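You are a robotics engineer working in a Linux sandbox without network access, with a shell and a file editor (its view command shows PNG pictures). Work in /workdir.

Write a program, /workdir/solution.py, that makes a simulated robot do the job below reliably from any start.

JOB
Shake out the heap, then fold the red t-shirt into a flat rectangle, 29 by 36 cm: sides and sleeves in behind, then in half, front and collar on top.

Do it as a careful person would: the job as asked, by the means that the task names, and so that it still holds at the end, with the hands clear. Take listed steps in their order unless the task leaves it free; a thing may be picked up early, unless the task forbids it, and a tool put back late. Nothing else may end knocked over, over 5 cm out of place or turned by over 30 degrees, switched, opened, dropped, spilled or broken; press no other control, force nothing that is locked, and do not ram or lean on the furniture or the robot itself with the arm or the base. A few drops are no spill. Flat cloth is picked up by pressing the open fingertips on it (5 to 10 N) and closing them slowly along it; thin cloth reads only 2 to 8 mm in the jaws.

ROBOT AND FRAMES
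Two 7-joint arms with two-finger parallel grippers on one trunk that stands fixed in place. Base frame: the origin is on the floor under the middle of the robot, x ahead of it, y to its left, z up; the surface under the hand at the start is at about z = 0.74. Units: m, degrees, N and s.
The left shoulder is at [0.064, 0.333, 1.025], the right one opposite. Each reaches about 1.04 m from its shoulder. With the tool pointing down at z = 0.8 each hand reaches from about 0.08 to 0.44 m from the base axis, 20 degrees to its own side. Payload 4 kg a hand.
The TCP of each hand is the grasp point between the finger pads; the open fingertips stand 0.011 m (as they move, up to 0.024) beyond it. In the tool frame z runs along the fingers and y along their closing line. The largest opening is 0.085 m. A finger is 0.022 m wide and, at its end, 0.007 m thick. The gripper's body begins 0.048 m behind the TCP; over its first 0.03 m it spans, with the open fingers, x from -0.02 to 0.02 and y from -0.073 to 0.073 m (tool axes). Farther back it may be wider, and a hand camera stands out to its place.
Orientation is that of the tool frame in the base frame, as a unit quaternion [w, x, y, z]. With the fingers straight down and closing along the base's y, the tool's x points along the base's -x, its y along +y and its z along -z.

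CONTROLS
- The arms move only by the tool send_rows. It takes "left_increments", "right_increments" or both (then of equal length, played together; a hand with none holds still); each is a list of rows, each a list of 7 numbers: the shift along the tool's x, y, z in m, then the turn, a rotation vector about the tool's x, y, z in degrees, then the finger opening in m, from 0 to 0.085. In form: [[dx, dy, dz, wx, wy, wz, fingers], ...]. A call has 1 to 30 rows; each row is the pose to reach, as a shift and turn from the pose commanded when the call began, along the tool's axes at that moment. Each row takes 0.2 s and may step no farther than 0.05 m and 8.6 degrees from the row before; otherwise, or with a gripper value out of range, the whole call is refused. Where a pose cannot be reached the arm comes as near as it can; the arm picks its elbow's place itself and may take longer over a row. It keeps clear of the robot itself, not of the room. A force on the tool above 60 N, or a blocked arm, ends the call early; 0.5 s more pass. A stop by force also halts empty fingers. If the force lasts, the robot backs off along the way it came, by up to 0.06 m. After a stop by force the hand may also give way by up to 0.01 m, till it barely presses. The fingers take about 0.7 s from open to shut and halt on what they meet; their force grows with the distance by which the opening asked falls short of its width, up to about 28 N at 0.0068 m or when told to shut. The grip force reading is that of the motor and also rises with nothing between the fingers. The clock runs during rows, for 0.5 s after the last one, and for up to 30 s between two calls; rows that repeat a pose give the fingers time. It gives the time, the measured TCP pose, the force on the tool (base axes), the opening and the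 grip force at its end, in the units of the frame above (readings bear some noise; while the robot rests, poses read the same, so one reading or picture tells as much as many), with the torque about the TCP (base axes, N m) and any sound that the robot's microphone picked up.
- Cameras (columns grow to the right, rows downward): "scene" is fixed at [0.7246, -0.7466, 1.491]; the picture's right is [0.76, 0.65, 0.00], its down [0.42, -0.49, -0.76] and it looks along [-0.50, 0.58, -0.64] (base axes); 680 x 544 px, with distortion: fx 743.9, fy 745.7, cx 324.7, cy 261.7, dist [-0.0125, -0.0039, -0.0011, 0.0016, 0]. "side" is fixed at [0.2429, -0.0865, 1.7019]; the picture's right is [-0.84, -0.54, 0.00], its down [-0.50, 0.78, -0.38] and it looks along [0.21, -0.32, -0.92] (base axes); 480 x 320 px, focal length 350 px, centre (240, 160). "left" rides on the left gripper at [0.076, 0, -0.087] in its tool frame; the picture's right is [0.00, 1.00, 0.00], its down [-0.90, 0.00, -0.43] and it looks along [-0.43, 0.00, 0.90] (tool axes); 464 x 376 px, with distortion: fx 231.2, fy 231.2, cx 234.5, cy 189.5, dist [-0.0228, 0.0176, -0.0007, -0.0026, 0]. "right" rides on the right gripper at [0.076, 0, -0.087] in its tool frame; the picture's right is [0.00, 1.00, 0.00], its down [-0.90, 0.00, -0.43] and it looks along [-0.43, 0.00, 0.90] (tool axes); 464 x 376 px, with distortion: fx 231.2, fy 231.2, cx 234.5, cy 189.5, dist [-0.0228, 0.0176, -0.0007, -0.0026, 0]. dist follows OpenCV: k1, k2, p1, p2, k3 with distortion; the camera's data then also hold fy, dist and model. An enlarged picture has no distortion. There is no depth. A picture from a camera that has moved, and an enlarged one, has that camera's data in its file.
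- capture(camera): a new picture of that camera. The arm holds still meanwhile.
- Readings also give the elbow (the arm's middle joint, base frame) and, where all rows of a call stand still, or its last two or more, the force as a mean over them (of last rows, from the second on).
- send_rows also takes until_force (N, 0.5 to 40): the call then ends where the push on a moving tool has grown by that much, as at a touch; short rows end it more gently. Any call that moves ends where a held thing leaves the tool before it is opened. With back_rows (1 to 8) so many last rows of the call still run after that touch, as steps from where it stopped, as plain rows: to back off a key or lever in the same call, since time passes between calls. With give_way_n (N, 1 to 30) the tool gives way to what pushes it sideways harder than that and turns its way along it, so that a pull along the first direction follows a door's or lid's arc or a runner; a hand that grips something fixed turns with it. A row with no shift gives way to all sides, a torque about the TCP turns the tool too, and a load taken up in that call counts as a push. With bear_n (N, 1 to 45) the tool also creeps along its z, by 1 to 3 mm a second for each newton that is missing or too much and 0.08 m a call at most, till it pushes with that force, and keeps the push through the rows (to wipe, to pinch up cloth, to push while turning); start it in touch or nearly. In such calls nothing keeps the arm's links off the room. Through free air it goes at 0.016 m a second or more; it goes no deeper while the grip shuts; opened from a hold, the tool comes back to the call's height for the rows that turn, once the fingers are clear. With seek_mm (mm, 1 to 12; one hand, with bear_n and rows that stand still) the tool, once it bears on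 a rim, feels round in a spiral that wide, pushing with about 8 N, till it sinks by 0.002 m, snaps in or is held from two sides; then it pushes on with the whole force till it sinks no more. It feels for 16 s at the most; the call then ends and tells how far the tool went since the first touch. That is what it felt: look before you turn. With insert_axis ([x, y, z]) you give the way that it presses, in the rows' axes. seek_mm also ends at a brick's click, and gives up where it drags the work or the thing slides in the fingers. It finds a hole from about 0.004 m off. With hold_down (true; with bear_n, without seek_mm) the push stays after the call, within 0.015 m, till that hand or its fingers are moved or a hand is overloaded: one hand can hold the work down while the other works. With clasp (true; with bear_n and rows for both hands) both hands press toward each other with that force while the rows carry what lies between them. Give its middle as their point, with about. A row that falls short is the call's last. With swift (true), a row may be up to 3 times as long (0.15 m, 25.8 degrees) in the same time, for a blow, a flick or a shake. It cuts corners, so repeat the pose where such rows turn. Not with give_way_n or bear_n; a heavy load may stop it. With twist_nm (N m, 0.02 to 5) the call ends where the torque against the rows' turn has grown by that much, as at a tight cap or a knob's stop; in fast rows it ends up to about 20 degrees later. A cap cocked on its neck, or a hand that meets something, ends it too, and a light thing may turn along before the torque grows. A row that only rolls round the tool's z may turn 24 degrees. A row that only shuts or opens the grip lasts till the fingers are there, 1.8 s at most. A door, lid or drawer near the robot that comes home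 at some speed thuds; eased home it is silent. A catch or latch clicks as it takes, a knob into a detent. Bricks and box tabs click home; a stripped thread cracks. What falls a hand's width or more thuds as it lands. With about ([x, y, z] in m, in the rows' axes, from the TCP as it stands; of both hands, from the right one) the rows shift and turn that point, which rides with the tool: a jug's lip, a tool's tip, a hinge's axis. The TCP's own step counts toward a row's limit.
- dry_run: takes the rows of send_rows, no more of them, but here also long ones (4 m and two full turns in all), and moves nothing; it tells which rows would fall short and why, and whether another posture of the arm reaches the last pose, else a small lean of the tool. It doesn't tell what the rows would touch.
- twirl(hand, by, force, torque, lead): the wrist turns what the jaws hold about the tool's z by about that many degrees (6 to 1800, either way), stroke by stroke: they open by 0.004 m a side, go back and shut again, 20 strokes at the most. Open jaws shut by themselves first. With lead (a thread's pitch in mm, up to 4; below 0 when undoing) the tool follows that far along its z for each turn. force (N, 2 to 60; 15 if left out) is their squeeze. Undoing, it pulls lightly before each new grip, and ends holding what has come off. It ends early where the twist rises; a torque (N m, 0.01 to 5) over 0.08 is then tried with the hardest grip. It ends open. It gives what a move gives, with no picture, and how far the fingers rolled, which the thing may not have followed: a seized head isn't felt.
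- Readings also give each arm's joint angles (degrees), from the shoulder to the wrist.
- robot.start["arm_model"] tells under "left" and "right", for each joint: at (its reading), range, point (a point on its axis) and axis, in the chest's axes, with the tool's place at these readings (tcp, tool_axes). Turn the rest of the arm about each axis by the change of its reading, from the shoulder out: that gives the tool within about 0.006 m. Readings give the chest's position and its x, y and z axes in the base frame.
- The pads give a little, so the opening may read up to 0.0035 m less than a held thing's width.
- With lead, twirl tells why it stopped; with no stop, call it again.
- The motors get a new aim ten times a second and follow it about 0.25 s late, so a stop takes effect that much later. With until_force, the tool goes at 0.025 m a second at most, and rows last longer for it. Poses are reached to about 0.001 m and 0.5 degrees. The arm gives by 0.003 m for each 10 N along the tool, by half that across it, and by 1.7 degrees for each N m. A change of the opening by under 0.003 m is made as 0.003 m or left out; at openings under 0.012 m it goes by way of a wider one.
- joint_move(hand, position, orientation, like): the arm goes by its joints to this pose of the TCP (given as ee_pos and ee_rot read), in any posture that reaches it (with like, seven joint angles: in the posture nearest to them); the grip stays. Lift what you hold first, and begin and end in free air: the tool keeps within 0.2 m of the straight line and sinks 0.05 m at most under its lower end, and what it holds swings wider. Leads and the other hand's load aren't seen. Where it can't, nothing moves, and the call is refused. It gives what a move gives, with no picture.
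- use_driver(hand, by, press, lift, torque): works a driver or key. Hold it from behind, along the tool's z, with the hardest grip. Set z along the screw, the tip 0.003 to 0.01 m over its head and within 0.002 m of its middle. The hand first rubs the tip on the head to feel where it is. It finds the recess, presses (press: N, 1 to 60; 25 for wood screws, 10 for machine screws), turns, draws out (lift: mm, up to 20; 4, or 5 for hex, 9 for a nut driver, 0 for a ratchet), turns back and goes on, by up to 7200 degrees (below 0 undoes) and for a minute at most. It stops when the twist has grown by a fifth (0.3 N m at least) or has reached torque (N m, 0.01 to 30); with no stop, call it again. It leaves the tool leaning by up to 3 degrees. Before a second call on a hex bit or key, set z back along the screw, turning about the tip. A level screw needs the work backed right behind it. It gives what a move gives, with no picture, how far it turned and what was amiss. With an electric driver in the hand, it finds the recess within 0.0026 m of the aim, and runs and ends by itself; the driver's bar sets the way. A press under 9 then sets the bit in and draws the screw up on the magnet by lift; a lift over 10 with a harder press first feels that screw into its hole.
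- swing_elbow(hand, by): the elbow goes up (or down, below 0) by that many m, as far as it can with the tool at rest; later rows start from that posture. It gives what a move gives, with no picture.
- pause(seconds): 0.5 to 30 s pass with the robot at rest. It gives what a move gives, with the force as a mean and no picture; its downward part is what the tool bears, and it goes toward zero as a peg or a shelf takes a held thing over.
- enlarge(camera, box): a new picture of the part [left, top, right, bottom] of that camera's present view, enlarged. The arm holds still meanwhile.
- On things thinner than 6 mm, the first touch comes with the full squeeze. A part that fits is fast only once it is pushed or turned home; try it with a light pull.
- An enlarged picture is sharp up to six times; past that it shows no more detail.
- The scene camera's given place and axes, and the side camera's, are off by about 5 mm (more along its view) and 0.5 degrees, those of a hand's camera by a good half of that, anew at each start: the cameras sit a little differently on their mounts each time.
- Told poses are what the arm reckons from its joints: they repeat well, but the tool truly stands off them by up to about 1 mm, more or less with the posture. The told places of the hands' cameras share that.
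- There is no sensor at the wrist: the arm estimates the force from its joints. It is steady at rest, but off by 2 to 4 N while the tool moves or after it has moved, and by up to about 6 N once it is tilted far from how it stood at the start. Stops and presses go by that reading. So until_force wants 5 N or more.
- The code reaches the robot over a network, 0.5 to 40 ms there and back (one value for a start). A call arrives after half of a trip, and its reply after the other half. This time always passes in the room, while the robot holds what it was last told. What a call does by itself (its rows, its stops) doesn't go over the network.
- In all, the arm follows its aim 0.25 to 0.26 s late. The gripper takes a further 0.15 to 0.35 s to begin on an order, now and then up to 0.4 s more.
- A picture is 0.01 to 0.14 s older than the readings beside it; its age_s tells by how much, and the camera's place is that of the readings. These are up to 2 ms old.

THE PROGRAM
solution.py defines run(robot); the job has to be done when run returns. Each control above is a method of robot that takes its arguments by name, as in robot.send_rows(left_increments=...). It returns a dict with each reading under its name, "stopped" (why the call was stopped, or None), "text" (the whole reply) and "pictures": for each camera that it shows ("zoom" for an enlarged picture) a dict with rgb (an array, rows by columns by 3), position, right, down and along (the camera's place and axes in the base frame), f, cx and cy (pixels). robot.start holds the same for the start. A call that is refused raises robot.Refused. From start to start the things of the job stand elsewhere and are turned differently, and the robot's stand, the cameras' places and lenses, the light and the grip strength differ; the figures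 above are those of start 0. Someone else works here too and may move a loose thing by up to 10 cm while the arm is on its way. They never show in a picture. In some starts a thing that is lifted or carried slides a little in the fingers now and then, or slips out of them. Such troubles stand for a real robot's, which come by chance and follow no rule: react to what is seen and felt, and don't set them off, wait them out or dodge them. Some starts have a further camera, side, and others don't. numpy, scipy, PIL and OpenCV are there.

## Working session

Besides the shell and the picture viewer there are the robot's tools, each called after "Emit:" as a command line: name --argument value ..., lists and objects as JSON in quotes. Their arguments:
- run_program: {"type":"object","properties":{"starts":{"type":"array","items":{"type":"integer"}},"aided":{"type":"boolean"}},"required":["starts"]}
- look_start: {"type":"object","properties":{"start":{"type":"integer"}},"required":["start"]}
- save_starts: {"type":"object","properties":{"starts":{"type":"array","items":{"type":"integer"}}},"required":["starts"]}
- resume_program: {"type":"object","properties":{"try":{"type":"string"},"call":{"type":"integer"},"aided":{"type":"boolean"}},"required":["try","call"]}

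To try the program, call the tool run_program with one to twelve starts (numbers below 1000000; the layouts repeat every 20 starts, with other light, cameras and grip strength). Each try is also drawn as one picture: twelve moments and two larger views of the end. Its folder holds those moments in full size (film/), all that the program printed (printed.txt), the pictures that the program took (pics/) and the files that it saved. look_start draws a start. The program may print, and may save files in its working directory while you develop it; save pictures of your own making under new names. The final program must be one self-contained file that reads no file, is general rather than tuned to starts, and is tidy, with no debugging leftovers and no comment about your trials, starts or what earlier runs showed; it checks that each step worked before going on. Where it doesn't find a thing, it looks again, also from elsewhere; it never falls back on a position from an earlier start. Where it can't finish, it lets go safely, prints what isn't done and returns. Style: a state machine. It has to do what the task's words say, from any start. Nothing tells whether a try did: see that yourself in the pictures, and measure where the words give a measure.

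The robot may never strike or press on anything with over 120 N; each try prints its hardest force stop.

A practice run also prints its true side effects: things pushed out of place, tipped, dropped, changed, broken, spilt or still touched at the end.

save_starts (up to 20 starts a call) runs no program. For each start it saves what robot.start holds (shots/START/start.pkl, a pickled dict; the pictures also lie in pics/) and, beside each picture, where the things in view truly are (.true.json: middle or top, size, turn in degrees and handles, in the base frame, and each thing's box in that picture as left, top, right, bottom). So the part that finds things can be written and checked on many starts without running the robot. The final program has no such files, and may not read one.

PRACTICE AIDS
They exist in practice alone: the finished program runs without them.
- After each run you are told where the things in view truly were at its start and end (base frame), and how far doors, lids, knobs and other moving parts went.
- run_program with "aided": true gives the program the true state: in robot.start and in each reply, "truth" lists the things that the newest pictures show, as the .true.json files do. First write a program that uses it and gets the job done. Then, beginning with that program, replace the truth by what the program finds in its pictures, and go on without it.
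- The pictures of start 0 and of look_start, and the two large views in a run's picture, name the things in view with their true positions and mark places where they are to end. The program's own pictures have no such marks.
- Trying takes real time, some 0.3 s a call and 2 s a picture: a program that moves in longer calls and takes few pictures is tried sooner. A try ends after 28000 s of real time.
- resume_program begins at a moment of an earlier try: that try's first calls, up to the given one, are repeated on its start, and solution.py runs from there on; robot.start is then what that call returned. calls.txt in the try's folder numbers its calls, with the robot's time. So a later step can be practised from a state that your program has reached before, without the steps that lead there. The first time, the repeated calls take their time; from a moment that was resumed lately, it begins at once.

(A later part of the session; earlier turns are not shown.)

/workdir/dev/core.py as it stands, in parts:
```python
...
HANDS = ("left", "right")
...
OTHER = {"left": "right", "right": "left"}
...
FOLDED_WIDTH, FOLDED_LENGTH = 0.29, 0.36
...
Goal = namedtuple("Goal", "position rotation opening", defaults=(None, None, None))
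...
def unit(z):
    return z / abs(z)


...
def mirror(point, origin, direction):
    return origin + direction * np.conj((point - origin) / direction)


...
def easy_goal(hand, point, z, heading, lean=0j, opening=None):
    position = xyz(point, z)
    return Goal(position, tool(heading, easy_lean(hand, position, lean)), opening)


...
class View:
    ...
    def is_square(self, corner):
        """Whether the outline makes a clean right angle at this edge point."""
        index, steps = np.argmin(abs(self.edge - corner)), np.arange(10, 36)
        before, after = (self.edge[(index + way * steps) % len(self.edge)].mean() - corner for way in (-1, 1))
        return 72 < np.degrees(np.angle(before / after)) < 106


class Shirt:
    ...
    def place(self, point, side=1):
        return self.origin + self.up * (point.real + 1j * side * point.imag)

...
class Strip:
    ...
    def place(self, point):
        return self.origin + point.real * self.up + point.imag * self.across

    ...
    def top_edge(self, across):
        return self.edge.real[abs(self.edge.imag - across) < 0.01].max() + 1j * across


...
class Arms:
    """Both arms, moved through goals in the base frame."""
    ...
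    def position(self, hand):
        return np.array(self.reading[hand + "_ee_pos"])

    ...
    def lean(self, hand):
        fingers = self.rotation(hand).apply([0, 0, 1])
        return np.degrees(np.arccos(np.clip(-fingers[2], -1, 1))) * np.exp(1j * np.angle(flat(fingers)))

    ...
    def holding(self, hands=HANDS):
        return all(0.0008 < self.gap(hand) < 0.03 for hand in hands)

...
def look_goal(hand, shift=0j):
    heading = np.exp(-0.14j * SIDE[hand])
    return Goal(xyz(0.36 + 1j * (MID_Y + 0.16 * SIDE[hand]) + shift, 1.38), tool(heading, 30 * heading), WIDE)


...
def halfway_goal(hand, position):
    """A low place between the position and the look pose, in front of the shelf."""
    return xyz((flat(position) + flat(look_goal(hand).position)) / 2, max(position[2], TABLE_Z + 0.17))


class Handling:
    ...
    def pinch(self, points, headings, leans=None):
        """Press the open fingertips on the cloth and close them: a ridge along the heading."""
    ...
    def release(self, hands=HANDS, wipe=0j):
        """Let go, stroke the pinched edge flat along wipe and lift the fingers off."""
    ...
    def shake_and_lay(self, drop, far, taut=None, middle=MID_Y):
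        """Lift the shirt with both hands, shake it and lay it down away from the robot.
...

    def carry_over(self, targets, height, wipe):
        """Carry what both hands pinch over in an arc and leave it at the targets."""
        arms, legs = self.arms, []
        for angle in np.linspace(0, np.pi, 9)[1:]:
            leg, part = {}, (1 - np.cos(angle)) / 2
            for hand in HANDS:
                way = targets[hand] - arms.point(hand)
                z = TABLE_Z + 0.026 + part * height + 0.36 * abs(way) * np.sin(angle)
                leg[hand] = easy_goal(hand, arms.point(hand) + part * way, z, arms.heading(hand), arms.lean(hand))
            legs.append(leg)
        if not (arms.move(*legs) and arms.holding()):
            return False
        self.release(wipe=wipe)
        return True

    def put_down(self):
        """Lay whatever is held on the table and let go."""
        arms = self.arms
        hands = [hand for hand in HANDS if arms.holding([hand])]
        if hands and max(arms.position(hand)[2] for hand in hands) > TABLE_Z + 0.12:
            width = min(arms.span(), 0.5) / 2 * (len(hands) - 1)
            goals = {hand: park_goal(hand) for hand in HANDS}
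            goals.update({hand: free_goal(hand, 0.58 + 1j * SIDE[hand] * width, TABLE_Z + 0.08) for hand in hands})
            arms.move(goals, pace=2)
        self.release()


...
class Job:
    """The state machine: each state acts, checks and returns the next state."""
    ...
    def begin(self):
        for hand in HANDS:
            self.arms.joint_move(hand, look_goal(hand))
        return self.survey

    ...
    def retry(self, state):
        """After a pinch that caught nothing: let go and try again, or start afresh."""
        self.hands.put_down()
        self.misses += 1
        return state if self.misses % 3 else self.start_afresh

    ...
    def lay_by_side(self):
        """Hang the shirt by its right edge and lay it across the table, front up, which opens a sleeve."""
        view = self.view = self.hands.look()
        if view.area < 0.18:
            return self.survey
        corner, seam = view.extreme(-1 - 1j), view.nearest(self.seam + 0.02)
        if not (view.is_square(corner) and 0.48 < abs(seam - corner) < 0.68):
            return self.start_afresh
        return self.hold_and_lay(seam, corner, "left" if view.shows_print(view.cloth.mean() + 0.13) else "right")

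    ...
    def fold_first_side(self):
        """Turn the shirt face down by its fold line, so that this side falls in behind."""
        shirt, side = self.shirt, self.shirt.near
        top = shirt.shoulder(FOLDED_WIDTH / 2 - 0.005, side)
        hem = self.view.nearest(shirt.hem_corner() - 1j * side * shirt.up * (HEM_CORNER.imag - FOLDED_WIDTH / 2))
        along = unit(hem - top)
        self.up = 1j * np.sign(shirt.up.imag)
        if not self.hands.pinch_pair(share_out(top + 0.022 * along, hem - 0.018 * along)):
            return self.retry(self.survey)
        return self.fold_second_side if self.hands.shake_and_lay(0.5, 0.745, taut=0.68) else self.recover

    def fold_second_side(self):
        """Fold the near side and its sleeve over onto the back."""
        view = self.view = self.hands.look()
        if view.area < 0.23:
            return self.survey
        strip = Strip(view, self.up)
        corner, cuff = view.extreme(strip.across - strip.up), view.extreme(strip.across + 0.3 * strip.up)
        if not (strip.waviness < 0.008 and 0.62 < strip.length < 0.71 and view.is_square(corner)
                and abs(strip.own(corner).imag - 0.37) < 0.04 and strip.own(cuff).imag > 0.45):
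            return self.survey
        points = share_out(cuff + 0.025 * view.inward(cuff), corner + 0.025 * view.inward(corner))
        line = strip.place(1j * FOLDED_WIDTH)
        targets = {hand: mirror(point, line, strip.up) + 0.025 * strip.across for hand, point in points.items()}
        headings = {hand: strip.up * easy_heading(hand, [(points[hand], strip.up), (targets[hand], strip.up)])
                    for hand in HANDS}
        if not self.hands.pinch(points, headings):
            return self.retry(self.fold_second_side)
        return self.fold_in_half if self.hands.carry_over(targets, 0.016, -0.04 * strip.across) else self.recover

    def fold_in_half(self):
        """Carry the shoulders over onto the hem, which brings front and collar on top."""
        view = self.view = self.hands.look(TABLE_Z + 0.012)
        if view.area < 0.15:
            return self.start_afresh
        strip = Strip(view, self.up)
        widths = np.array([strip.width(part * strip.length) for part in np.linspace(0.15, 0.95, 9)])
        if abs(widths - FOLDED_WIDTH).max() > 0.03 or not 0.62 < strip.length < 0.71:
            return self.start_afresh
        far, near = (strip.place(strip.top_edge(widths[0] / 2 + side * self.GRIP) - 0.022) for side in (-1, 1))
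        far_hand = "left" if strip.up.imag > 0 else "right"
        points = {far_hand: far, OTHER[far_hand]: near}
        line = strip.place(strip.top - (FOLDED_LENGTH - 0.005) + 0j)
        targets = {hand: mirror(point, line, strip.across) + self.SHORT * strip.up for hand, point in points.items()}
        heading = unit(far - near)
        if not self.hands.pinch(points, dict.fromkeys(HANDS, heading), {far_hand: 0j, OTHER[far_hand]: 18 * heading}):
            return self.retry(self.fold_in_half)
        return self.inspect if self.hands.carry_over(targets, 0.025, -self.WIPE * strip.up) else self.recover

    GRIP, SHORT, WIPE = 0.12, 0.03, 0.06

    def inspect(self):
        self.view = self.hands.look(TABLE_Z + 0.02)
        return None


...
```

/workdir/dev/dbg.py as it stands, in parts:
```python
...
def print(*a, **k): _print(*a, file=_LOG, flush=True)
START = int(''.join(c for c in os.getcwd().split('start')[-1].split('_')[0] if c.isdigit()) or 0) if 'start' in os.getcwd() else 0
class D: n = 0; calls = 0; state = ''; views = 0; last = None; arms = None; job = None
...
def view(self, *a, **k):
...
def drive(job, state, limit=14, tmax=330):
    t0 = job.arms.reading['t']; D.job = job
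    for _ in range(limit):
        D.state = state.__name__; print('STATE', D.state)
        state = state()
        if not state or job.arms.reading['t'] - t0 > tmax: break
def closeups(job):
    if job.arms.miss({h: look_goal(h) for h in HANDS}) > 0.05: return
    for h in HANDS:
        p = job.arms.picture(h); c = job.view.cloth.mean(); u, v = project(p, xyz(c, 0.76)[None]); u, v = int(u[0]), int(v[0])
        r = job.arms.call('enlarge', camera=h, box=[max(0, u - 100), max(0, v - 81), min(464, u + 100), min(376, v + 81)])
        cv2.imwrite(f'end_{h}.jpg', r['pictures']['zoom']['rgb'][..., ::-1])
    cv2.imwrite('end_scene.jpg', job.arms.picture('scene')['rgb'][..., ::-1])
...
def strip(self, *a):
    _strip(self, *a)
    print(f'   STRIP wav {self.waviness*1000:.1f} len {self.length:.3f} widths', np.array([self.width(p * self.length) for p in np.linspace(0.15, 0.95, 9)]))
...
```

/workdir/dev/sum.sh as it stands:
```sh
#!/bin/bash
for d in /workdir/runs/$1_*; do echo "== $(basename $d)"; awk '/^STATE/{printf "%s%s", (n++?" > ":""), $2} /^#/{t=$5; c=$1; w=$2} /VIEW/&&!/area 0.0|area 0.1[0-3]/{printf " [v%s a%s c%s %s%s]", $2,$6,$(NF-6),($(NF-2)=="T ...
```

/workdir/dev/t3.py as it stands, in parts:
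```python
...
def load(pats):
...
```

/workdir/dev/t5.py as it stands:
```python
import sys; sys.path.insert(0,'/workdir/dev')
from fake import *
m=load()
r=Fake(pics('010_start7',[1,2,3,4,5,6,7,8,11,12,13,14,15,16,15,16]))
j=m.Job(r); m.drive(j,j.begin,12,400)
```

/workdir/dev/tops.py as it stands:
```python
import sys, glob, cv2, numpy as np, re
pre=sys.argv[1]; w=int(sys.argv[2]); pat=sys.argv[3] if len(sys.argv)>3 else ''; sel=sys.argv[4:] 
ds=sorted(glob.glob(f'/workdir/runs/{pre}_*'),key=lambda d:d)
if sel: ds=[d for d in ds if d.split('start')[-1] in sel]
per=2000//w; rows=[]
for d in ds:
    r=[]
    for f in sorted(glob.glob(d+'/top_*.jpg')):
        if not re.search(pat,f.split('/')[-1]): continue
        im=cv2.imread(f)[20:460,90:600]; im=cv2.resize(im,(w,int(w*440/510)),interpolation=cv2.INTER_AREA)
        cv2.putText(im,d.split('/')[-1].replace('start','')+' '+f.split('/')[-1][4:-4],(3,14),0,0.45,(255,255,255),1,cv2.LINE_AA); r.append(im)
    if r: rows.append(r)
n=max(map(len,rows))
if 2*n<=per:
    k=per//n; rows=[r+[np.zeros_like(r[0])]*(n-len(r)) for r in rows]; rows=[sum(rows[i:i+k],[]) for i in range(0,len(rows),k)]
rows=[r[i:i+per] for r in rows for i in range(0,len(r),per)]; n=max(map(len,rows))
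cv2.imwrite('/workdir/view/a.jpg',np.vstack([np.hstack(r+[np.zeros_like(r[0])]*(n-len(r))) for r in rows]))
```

View /workdir/view/a.jpg

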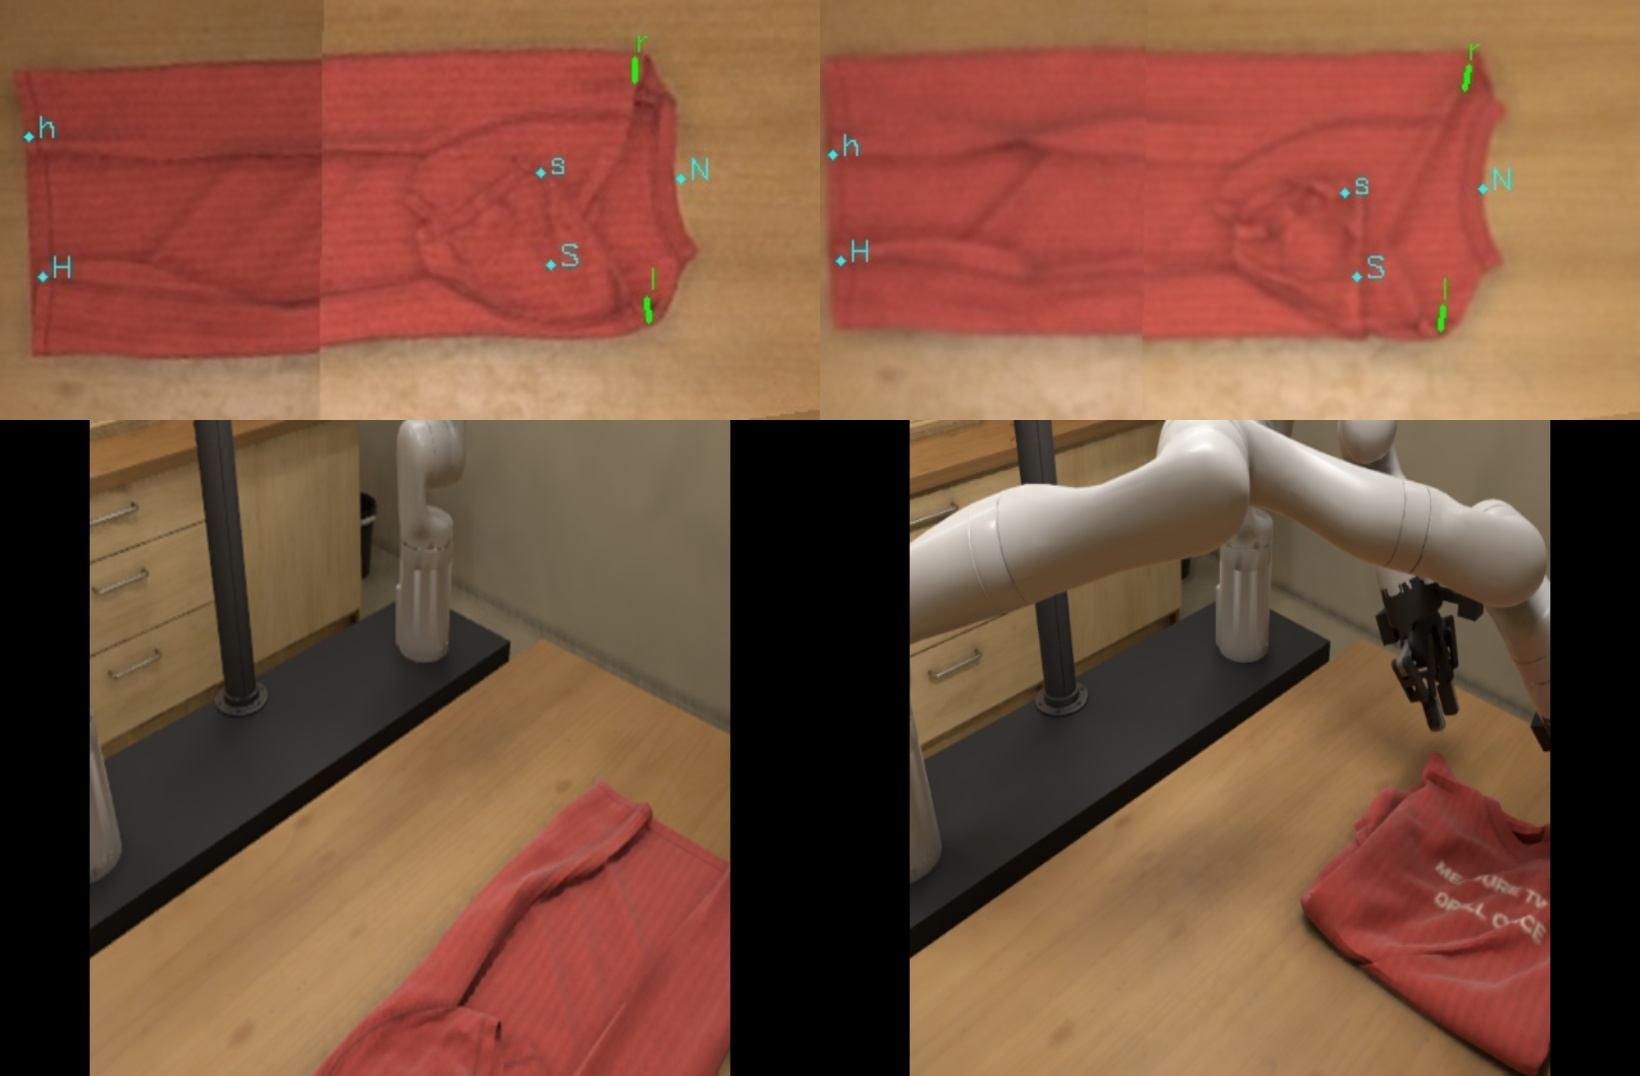

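```bash
cd /workdir && python3 -c "
import cv2
im=cv2.imread('runs/012_start14/film.png'); print(im.shape); h=im.shape[0]; cv2.imwrite('view/a.jpg',im[int(h*0.55):])"; sed -n '95,103p' runs/012_start14/calls.txt | cut -c1-120
```

```text
(1000, 1280, 3)
95 262.3 s send_rows
96 265.8 s send_rows
97 267.1 s send_rows
98 268.5 s send_rows
99 272.2 s send_rows
100 272.2 s capture
101 272.3 s capture
102 275.9 s send_rows
103 277.8 s send_rows
```

View /workdir/view/a.jpg

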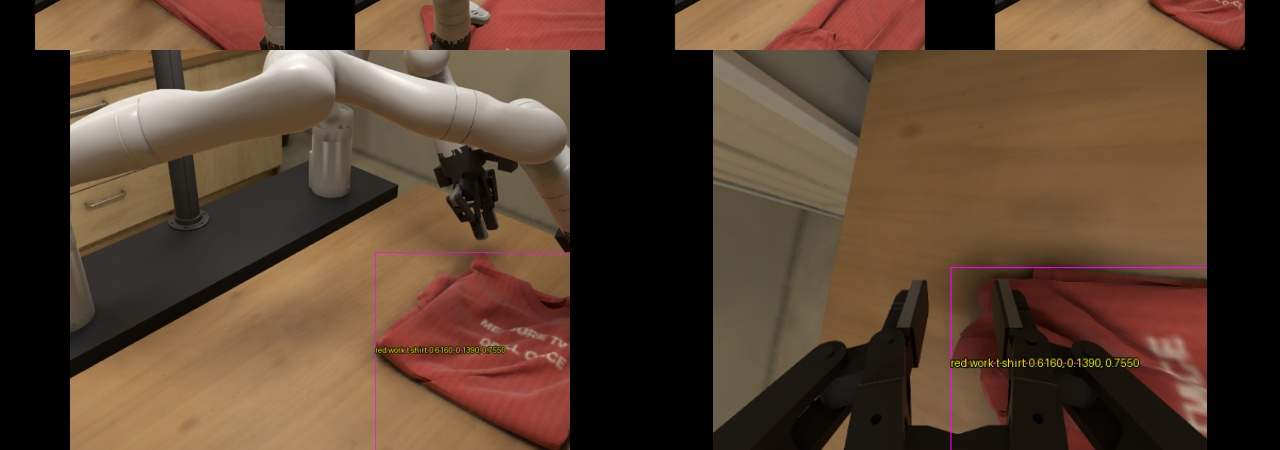

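```bash
cd /workdir && cat dev/x3.py; python3 - <<'EOF'
s=open('dev/core.py').read()
def rep(a,b,n=1):
    global s
    assert s.count(a)>=1,(a,s.count(a))
    s=s.replace(a,b) if n==0 else s.replace(a,b,n)
def between(a,b,new):
    global s
    i=s.index(a); j=s.index(b,i); s=s[:i]+new+s[j:]
rep('if not (view.is_square(corner) and 0.48 < abs(seam - corner) < 0.68):','if not 0.48 < abs(seam - corner) < 0.68:')
between('    def carry_over(','    def put_down','''    def carry_over(self, targets, headings, arc, height, wipe):
        """Carry what both hands pinch over in an arc and leave it at the targets, at that height."""
        arms, legs = self.arms, []
        for angle in np.linspace(0, np.pi, 9)[1:]:
            leg, part = {}, (1 - np.cos(angle)) / 2
            for hand in HANDS:
                point = arms.point(hand) + part * (targets[hand] - arms.point(hand))
                heading = arms.heading(hand) * (headings[hand] / arms.heading(hand)) ** part
                z = TABLE_Z + 0.026 + part * height + arc * np.sin(angle)
                leg[hand] = easy_goal(hand, point, z, heading, (1 - part) * arms.lean(hand))
            legs.append(leg)
        if not (arms.move(*legs) and arms.holding()):
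            return False
        self.release(wipe=wipe)
        return True

''')
rep('''        return self.fold_in_half if self.hands.carry_over(targets, 0.016, -0.04 * strip.across) else self.recover''',
'''        folded = self.hands.carry_over(targets, headings, 0.11, 0.016, -0.04 * strip.across)
        return self.fold_in_half if folded else self.recover''')
rep('''        return self.fold_second_side if self.hands.shake_and_lay(0.5, 0.745, taut=0.68) else self.recover''',
'''        laid = self.hands.shake_and_lay(0.5, 0.735, taut=0.68, middle=0.0)
        return self.fold_second_side if laid else self.recover''')
between('        far, near = (strip.place(strip.top_edge','    def inspect','''        far_hand = "left" if strip.up.imag > 0 else "right"
        sides = {far_hand: -1, OTHER[far_hand]: 1}
        line = strip.place(strip.top - FOLDED_LENGTH + 0j)
        points = {hand: strip.place(strip.top_edge(widths[0] / 2 + side * self.GRIP) - 0.022) for hand, side in sides.items()}
        targets = {hand: mirror(point, line, strip.across) + self.SHORT * strip.up for hand, point in points.items()}
        slopes = {hand: unit(0.5 * side * strip.up - strip.across) for hand, side in sides.items()}
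        if not self.hands.pinch(points, slopes, {hand: (18 + 6 * side) * slopes[hand] for hand, side in sides.items()}):
            return self.retry(self.fold_in_half)
        headings = {hand: mirror(slope, 0, strip.across) for hand, slope in slopes.items()}
        folded = self.hands.carry_over(targets, headings, self.ARC, 0.025, -self.WIPE * strip.up)
        return self.inspect if folded else self.recover

    GRIP, SHORT, WIPE, ARC = 0.118, 0.03, 0.06, 0.1

''')
open('dev/core.py','w').write(s)
EOF
cat > dev/x4.py <<'EOF'
def run(robot):
    global TABLE_Z
    job = Job(robot); D.job = job; job.begin(); arms = job.arms; hands = job.hands
    TABLE_Z = 0.76; Arms.holding = lambda self, hands=HANDS: True
    _move = Arms.move
    def move(self, *legs, **o):
        if 'bear_n' in o: return True
        return _move(self, *legs, **o)
    Arms.move = move
    for up in (-1j, 1j):
        for far in (0.755, 0.72):
            print('CASE', up, far)
            across = -1; far_hand = "left" if up.imag > 0 else "right"; sides = {far_hand: -1, OTHER[far_hand]: 1}
            points = {h: far - 0.145 - 0.118 * s + 0.315 * up for h, s in sides.items()}
            targets = {h: p - 0.59 * up for h, p in points.items()}
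            slopes = {hand: unit(0.5 * side * up - across) for hand, side in sides.items()}
            hands.pinch(points, slopes, {hand: (18 + 6 * side) * slopes[hand] for hand, side in sides.items()})
            print('lean', [np.round(arms.lean(h)) for h in HANDS])
            hands.carry_over(targets, {hand: mirror(slope, 0, across) for hand, slope in slopes.items()}, 0.1, 0.025, -0.06 * up)
            print('lean', [np.round(arms.lean(h)) for h in HANDS])
            arms.move({h: Goal(halfway_goal(h, arms.position(h))) for h in HANDS}, {h: look_goal(h) for h in HANDS}, pace=2)
EOF
cat dev/core.py dev/dbg.py dev/x4.py > solution.py; python3 - <<'EOF'
import json,glob
for i in range(20):
    t=json.load(open(glob.glob(f'/workdir/shots/{i}/pics/*scene*.true.json')[0]))['things']
    print(i,t[0]['centre'] if t else None,end=' | ')
EOF
```

```text
def run(robot):
    job = Job(robot); D.job = job; arms = job.arms
    WORKSPACE[0][2] = 0.93
    for h in HANDS: arms.joint_move(h, look_goal(h))
    Arms.holding = lambda self, hands=HANDS: True
    Handling.release = lambda self, *a, **k: None
    Handling.shake = lambda self, *a, **k: True
    Arms.picture = lambda self, c: None
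    View.__init__ = lambda self, *a: None
    m = Arms.move
    def mv(self, *legs, **o):
        if 'bear_n' in o or 'until_force' in o: return True
        if sys._getframe(1).f_code.co_name == 'shake_and_lay' and len(legs) == 3 and START != 2:
            m(self, *legs[:2], **o)
            for h in HANDS:
                t = self.reading['t']; r = self.call('swing_elbow', hand=h, by=0.3)
                print('   swing', h, round(self.reading['t'] - t, 1), np.round(self.reading[h + '_joint angles']), r['stopped'], r['text'][:100].replace('\n', ' '))
            return m(self, legs[2], **o)
        return m(self, *legs, **o)
    Arms.move = mv
    for a, b, drop in ((0.47 + 0.43j, 0.47 - 0.25j, 0.48), (0.47 + 0.08j, 0.47 - 0.6j, 0.48), (0.8 - 0.08j, 0.27 - 0.09j, 0.58), (0.38 - 0.08j, 0.62 - 0.4j, 0.58), (0.42 + 0.28j, 0.42 - 0.3j, 0.58)):
        print('CASE', a, b)
        job.hands.pinch_pair(a, b)
        job.hands.shake_and_lay(drop, 0.6)
        job.hands.look()
0 [0.445, -0.25, 0.782] | 1 [0.454, -0.166, 0.79] | 2 [0.445, -0.15, 0.782] | 3 [0.454, -0.166, 0.79] | 4 [0.465, -0.19, 0.782] | 5 [0.456, -0.174, 0.79] | 6 [0.445, -0.15, 0.782] | 7 [0.445, -0.15, 0.782] | 8 [0.445, -0.15, 0.782] | 9 [0.445, -0.15, 0.782] | 10 [0.465, -0.189, 0.782] | 11 [0.465, -0.189, 0.782] | 12 [0.445, -0.15, 0.782] | 13 [0.445, -0.15, 0.782] | 14 [0.445, -0.15, 0.782] | 15 [0.456, -0.173, 0.79] | 16 [0.465, -0.19, 0.782] | 17 [0.465, -0.189, 0.782] | 18 [0.465, -0.19, 0.782] | 19 [0.456, -0.173, 0.79] | 
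```

Emit:
run_program --starts '[2]' --aided true

```text
start 2: the program ran to its end; ended at 97 s after 26 calls; force stops 0; side effects: none; picture: runs/013_start2/film.png
truly, at the start (base frame, m): red work t-shirt middle [0.445, -0.15, 0.782], its own corners (two of the hem, then the upper outer ends) [[0.333, -0.159, 0.743], [0.462, -0.127, 0.741], [0.352, -0.274, 0.741], [0.373, -0.088, 0.741]], the middle of its top edge [0.57, -0.181, 0.743], 13% lying open
truly, at the end (base frame, m): red work t-shirt middle [0.454, -0.195, 0.772], its own corners (two of the hem, then the upper outer ends) [[0.329, -0.169, 0.742], [0.462, -0.135, 0.742], [0.358, -0.284, 0.741], [0.373, -0.088, 0.741]], the middle of its top edge [0.571, -0.182, 0.743], 16% lying open
```

```bash
cd /workdir && cut -c1-230 runs/013_start2/log.txt | grep -v 'release/se1 \|run/' | sed -E 's/F\[[-0-9,]*\] o[0-9.]* //g'
```

```text
#1 begin/jo0 9.3s r5 t9.3 |l [0.36 0.14 1.38] q[17,-2,-29,51,18,105,-29]
#2 begin/jo0 6.8s r4 t16.1 |r [ 0.36 -0.18  1.38] q[7,-6,-25,55,10,103,-20]
CASE (-0-1j) 0.755
#3 move/se12 3.4s r10 t19.5 |l [ 0.483 -0.312  0.79 ] q[54,65,-22,55,49,48,-64] |r [ 0.723 -0.318  0.79 ] q[-7,55,-11,70,4,44,26]
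#4 move/se1 1.5s r4 t21.0 |l [ 0.482 -0.312  0.789] q[54,65,-22,55,49,48,-63] |r [ 0.723 -0.318  0.79 ] q[-7,55,-11,70,4,44,26]
lean [np.complex128(24-12j), np.complex128(12+6j)]
#5 move/se18 5.1s r22 t26.1 |l [0.495 0.273 0.812] q[-10,38,-26,106,24,41,-56] |r [0.728 0.273 0.808] q[45,74,9,32,-8,35,-66]
#6 move/se1 2.2s r2 t28.3 |l [0.495 0.274 0.811] q[-10,38,-26,106,24,41,-56] |r [0.727 0.275 0.812] q[45,74,10,32,-8,36,-68]
#7 move/se4 1.3s r1 t29.6 |l [0.494 0.346 0.872] q[-22,32,-29,103,20,50,-42] |r [0.727 0.347 0.871] q[52,74,16,33,-8,22,-76]
lean [np.complex128(-0-0j), np.complex128(41+33j)]
#8 move/se11 4.5s r2 t34.1 |l [0.362 0.141 1.38 ] q[-10,-2,-52,51,15,104,-28] |r [ 0.358 -0.18   1.378] q[47,-7,4,56,17,104,-26]
CASE (-0-1j) 0.72
#9 move/se12 3.5s r3 t37.6 |l [ 0.449 -0.309  0.787] q[51,66,-37,60,67,54,-75] |r [ 0.688 -0.32   0.791] q[6,51,15,80,-28,42,49]
#10 move/se1 1.9s r1 t39.5 |l [ 0.448 -0.309  0.786] q[51,66,-37,60,67,54,-75] |r [ 0.687 -0.32   0.79 ] q[6,51,15,80,-28,41,49]
lean [np.complex128(24-12j), np.complex128(12+6j)]
#11 move/se19 4.3s r16 t43.8 |l [0.457 0.276 0.814] q[-22,40,-43,112,40,44,-72] |r [0.692 0.277 0.813] q[51,73,31,35,-40,44,-55]
#12 move/se1 1.3s r1 t45.1 |l [0.456 0.275 0.814] q[-21,40,-43,112,40,44,-72] |r [0.691 0.276 0.811] q[51,73,31,35,-40,44,-55]
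#13 move/se4 1.5s r1 t46.6 |l [0.456 0.347 0.874] q[-37,35,-51,110,34,52,-56] |r [0.691 0.347 0.871] q[55,72,31,35,-41,32,-57]
lean [np.complex128(-0j), np.complex128(33+33j)]
#14 move/se11 4.8s r3 t51.4 |l [0.362 0.138 1.379] q[-52,-9,-73,50,-1,104,-16] |r [ 0.356 -0.18   1.377] q[46,-7,3,57,18,104,-27]
CASE 1j 0.755
#15 move/se12 4.4s r2 t55.8 |l [0.726 0.317 0.792] q[-20,61,-41,69,39,49,4] |r [0.482 0.31  0.788] q[62,63,0,56,24,42,-52]
#16 move/se1 2.6s r1 t58.4 |l [0.726 0.317 0.792] q[-20,61,-41,69,39,49,4] |r [0.482 0.31  0.788] q[62,63,0,56,24,42,-52]
lean [np.complex128(12-6j), np.complex128(24+12j)]
#17 move/se18 5.0s r12 t63.4 |l [ 0.726 -0.273  0.806] q[38,76,-23,31,34,38,-82] |r [ 0.494 -0.274  0.812] q[7,35,-1,107,1,38,-35]
#18 move/se1 2.1s r1 t65.5 |l [ 0.726 -0.274  0.81 ] q[38,76,-22,31,34,38,-83] |r [ 0.493 -0.275  0.812] q[7,35,-1,107,1,38,-35]
#19 move/se4 1.4s r1 t66.9 |l [ 0.725 -0.346  0.867] q[41,76,-22,29,33,28,-85] |r [ 0.493 -0.347  0.872] q[-4,29,-2,104,1,47,-24]
lean [np.complex128(35-36j), np.complex128(0j)]
#20 move/se11 5.6s r3 t72.5 |l [0.358 0.144 1.378] q[-11,-3,-51,52,13,104,-26] |r [ 0.364 -0.178  1.379] q[19,-5,-17,54,12,104,-22]
CASE 1j 0.72
#21 move/se12 4.2s r2 t76.7 |l [0.691 0.315 0.791] q[-14,53,-24,79,20,40,14] |r [0.45  0.308 0.788] q[58,62,-18,60,48,45,-67]
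#22 move/se1 1.8s r1 t78.5 |l [0.691 0.315 0.791] q[-14,53,-24,79,20,40,14] |r [0.45  0.308 0.789] q[58,62,-18,61,48,45,-67]
lean [np.complex128(12-6j), np.complex128(24+12j)]
#23 move/se18 5.1s r15 t83.6 |l [ 0.693 -0.274  0.807] q[41,73,-7,34,7,40,-72] |r [ 0.456 -0.274  0.812] q[-7,34,-21,113,20,36,-54]
#24 move/se1 6.4s r35 t90.0 |l [ 0.693 -0.276  0.811] q[42,73,-7,33,7,41,-72] |r [ 0.456 -0.274  0.812] q[-7,34,-21,113,20,36,-54]
#25 move/se4 2.1s r11 t92.1 |l [ 0.693 -0.347  0.87 ] q[47,71,-3,33,8,29,-78] |r [ 0.456 -0.346  0.871] q[-22,28,-26,110,17,46,-41]
lean [np.complex128(33-33j), np.complex128(0j)]
#26 move/se10 4.8s r2 t96.9 |l [0.36  0.14  1.379] q[25,-2,-22,52,18,105,-30] |r [ 0.36 -0.18  1.38] q[-12,-7,-38,54,6,103,-17]
```

```bash
cd /workdir && python3 - <<'EOF'
s=open('dev/core.py').read()
def rep(a,b,n=1):
    global s
    assert s.count(a)>=1,(a,s.count(a))
    s=s.replace(a,b) if n==0 else s.replace(a,b,n)
rep('def carry_over(self, targets, headings, arc,','def carry_over(self, targets, arc,')
rep('''                heading = arms.heading(hand) * (headings[hand] / arms.heading(hand)) ** part\n''','')
rep('easy_goal(hand, point, z, heading, (1 - part)','easy_goal(hand, point, z, arms.heading(hand), (1 - part)')
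rep('carry_over(targets, headings,','carry_over(targets,',0)
rep('''        headings = {hand: mirror(slope, 0, strip.across) for hand, slope in slopes.items()}\n''','')
open('dev/core.py','w').write(s)
EOF
cat > dev/x1.py <<'EOF'
def run(robot):
    job = Job(robot); Job.ARC = (0.07, 0.10, 0.13)[START % 3]
    drive(job, job.begin, 40, 290); closeups(job)
EOF
python3 - <<'EOF'
d=open('/workdir/dev/dbg.py').read()
d=d.replace("if not state or job.arms.reading['t'] - t0 > tmax: break","if not state or (job.arms.reading['t'] - t0 > tmax and not state.__name__.startswith(('fold', 'insp'))): break")
open('/workdir/dev/dbg.py','w').write(d)
EOF
cat dev/core.py dev/dbg.py dev/x1.py > solution.py; cd /tmp/w; sed -i 's/j.begin,12,400/j.begin,14,400/' /workdir/dev/t5.py; python3 /workdir/dev/t5.py | grep -v '^#' | cut -c1-170 | tail -5
```

```text
   STRIP wav 1.4 len 0.679 widths [0.408 0.471 0.468 0.412 0.373 0.372 0.372 0.369 0.37 ]
STATE fold_in_half
   VIEW 8 call 77 area 0.168 rect [0.264 0.675] fill 0.95 collar 1.21 up 2 face False hem False
   STRIP wav 1.2 len 0.675 widths [0.252 0.25  0.251 0.251 0.254 0.256 0.26  0.261 0.261]
STATE start_afresh
```

Emit:
run_program --starts '[20,21,22,23,24,25]' --aided true

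```text
start 20: the program ran to its end; ended at 305 s after 120 calls; force stops 0; side effects: work shirt is still touched; picture: runs/014_start20/film.png
truly, at the start (base frame, m): red work t-shirt middle [0.445, -0.25, 0.782], its own corners (two of the hem, then the upper outer ends) [[0.333, -0.259, 0.743], [0.462, -0.227, 0.741], [0.352, -0.374, 0.741], [0.373, -0.188, 0.741]], the middle of its top edge [0.57, -0.281, 0.743], 13% lying open
truly, at the end (base frame, m): red work t-shirt middle [0.498, 0.0, 0.754], its own corners (two of the hem, then the upper outer ends) [[0.473, 0.153, 0.742], [0.454, 0.413, 0.784], [0.473, 0.032, 0.742], [0.507, -0.34, 0.761]], the middle of its top edge [0.464, -0.178, 0.742], 42% lying open

start 21: the program ran to its end; ended at 298 s after 114 calls; force stops 0; side effects: none; picture: runs/014_start21/film.png
truly, at the start (base frame, m): red work t-shirt middle [0.454, -0.166, 0.79], its own corners (two of the hem, then the upper outer ends) [[0.363, -0.124, 0.742], [0.395, -0.145, 0.742], [0.36, -0.253, 0.76], [0.372, -0.211, 0.743]], the middle of its top edge [0.511, -0.164, 0.829], 11% lying open
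truly, at the end (base frame, m): red work t-shirt middle [0.617, -0.015, 0.745], its own corners (two of the hem, then the upper outer ends) [[0.752, -0.439, 0.755], [0.484, -0.071, 0.759], [0.752, 0.343, 0.752], [0.338, -0.174, 0.741]], the middle of its top edge [0.45, 0.188, 0.742], 63% lying open

start 22: the program ran to its end; ended at 312 s after 117 calls; force stops 0; side effects: none; picture: runs/014_start22/film.png
truly, at the start (base frame, m): red work t-shirt middle [0.445, -0.15, 0.782], its own corners (two of the hem, then the upper outer ends) [[0.333, -0.159, 0.743], [0.462, -0.127, 0.741], [0.352, -0.273, 0.741], [0.373, -0.088, 0.741]], the middle of its top edge [0.571, -0.181, 0.743], 13% lying open
truly, at the end (base frame, m): red work t-shirt middle [0.659, -0.089, 0.749], its own corners (two of the hem, then the upper outer ends) [[0.491, 0.045, 0.744], [0.755, 0.314, 0.742], [0.428, -0.015, 0.752], [0.742, -0.364, 0.77]], the middle of its top edge [0.577, -0.276, 0.744], 48% lying open

start 23: the program ran to its end; ended at 228 s after 95 calls; force stops 0; side effects: none; picture: runs/014_start23/film.png
truly, at the start (base frame, m): red work t-shirt middle [0.454, -0.166, 0.79], its own corners (two of the hem, then the upper outer ends) [[0.363, -0.124, 0.742], [0.395, -0.145, 0.742], [0.36, -0.253, 0.76], [0.372, -0.211, 0.743]], the middle of its top edge [0.511, -0.164, 0.829], 11% lying open
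truly, at the end (base frame, m): red work t-shirt middle [0.605, -0.18, 0.752], its own corners (two of the hem, then the upper outer ends) [[0.658, -0.318, 0.746], [0.525, -0.298, 0.755], [0.631, -0.218, 0.745], [0.564, -0.247, 0.75]], the middle of its top edge [0.6, -0.364, 0.742], 29% lying open

start 24: the program ran to its end; ended at 309 s after 116 calls; force stops 0; side effects: none; picture: runs/014_start24/film.png
truly, at the start (base frame, m): red work t-shirt middle [0.465, -0.189, 0.782], its own corners (two of the hem, then the upper outer ends) [[0.577, -0.18, 0.743], [0.448, -0.212, 0.741], [0.558, -0.066, 0.741], [0.537, -0.252, 0.741]], the middle of its top edge [0.34, -0.158, 0.743], 13% lying open
truly, at the end (base frame, m): red work t-shirt middle [0.737, -0.082, 0.749], its own corners (two of the hem, then the upper outer ends) [[0.815, 0.236, 0.753], [0.59, 0.225, 0.756], [0.579, -0.313, 0.741], [0.552, -0.168, 0.757]], the middle of its top edge [0.825, -0.288, 0.775], 49% lying open

start 25: the program ran to its end; ended at 333 s after 125 calls; force stops 0; side effects: none; picture: runs/014_start25/film.png
truly, at the start (base frame, m): red work t-shirt middle [0.456, -0.174, 0.79], its own corners (two of the hem, then the upper outer ends) [[0.547, -0.215, 0.742], [0.515, -0.195, 0.742], [0.55, -0.086, 0.76], [0.538, -0.129, 0.743]], the middle of its top edge [0.399, -0.175, 0.829], 12% lying open
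truly, at the end (base frame, m): red work t-shirt middle [0.591, -0.196, 0.752], its own corners (two of the hem, then the upper outer ends) [[0.651, -0.324, 0.746], [0.48, -0.311, 0.751], [0.604, -0.231, 0.745], [0.53, -0.263, 0.75]], the middle of its top edge [0.585, -0.387, 0.742], 30% lying open
```

```bash
cd /workdir && bash dev/sum.sh 014 && grep STRIP runs/014*/log.txt | cut -c6-; python3 dev/tops.py 014 220 'survey|side|half|insp'
```

```text
== 014_start20
begin > sv > pick_up > rope > rope > tips > sv [v4 a0.221 c0.30 ] > shoulders > side [v5 a0.281 c1.30 ] > sv [v6 a0.320 c0.39 FH] > fold_first_side > fold_second_side [v7 a0.261 c0.49 H] > fold_in_half [v8 a0.182 c1.11 ] > start_afresh > sv [v9 a0.184 c1.09 ] > pick_up > rope > rope > tips > sv [v12 a0.216 c1.22 ] > pick_up > rope [v13 a0.149 c0.93 ] t305.0
== 014_start21
begin > sv > pick_up > rope > rope > tips > sv [v4 a0.194 c0.53 ] > shoulders > side [v5 a0.276 c1.25 ] > sv [v6 a0.302 c0.26 FH] > fold_first_side > fold_second_side [v7 a0.263 c0.46 ] > sv [v8 a0.262 c0.46 ] > shoulders > sv [v9 a0.259 c0.41 ] > shoulders > sv [v10 a0.255 c0.69 ] > shoulders > start_afresh > sv [v11 a0.253 c0.87 ] > pick_up > rope > tips t298.0
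== 014_start22
begin > sv > pick_up > rope > rope > tips > sv [v4 a0.198 c0.33 ] > shoulders > side [v5 a0.280 c0.69 F] > sv [v6 a0.306 c0.72 FH] > fold_first_side > fold_second_side [v7 a0.263 c0.61 ] > sv [v8 a0.263 c0.61 ] > shoulders > side [v9 a0.196 c1.23 ] > start_afresh > sv [v10 a0.196 c1.21 ] > pick_up > rope > rope > tips t311.8
== 014_start23
begin > sv > pick_up > rope > rope > tips > sv [v4 a0.153 c0.71 ] > shoulders > side [v5 a0.224 c1.04 F] > sv [v6 a0.304 c0.60 FH] > fold_first_side > fold_second_side [v7 a0.267 c0.40 H] > fold_in_half [v8 a0.183 c1.31 ] > inspect t227.8
== 014_start24
begin > sv > pick_up > start_afresh > sv > pick_up > rope > rope > rope > tips !SLIP(#40 shake_and_lay/se2 (left) > recover > rope > tips !short(#55 shake_and_lay/se17) !short(#56 shake_and_lay/se10) > sv [v7 a0.213 c0.35 F] > shoulders !short(#70 shake_and_lay/se18) !short(#71 shake_and_lay/se11) > side [v8 a0.270 c1.22 ] > sv [v9 a0.262 c0.97 F] > shoulders > side [v10 a0.198 c0.97 ] t309.3
== 014_start25
begin > sv > pick_up > rope > rope > tips > sv [v4 a0.141 c1.12 ] > pick_up > rope > rope > tips > sv [v7 a0.201 c0.53 ] > shoulders > side [v8 a0.297 c0.81 F] > sv [v9 a0.301 c0.38 FH] > fold_first_side > fold_second_side [v10 a0.261 c0.44 H] > fold_in_half [v11 a0.180 c1.25 ] > inspect t333.1
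014_start20/log.txt:   STRIP wav 1.3 len 0.703 widths [0.445 0.488 0.446 0.369 0.366 0.366 0.367 0.37  0.368]
014_start20/log.txt:   STRIP wav 0.9 len 0.689 widths [0.28  0.278 0.273 0.273 0.272 0.272 0.27  0.261 0.249]
014_start21/log.txt:   STRIP wav 0.8 len 0.694 widths [0.446 0.499 0.464 0.378 0.377 0.374 0.372 0.37  0.363]
014_start22/log.txt:   STRIP wav 1.6 len 0.686 widths [0.421 0.48  0.444 0.361 0.393 0.425 0.451 0.444 0.3  ]
014_start23/log.txt:   STRIP wav 1.8 len 0.694 widths [0.443 0.499 0.454 0.373 0.378 0.381 0.383 0.384 0.383]
014_start23/log.txt:   STRIP wav 1.2 len 0.687 widths [0.274 0.272 0.271 0.27  0.271 0.275 0.278 0.276 0.265]
014_start25/log.txt:   STRIP wav 2.1 len 0.676 widths [0.436 0.493 0.46  0.372 0.373 0.376 0.374 0.373 0.372]
014_start25/log.txt:   STRIP wav 2.1 len 0.668 widths [0.273 0.273 0.269 0.27  0.272 0.277 0.279 0.281 0.28 ]
```

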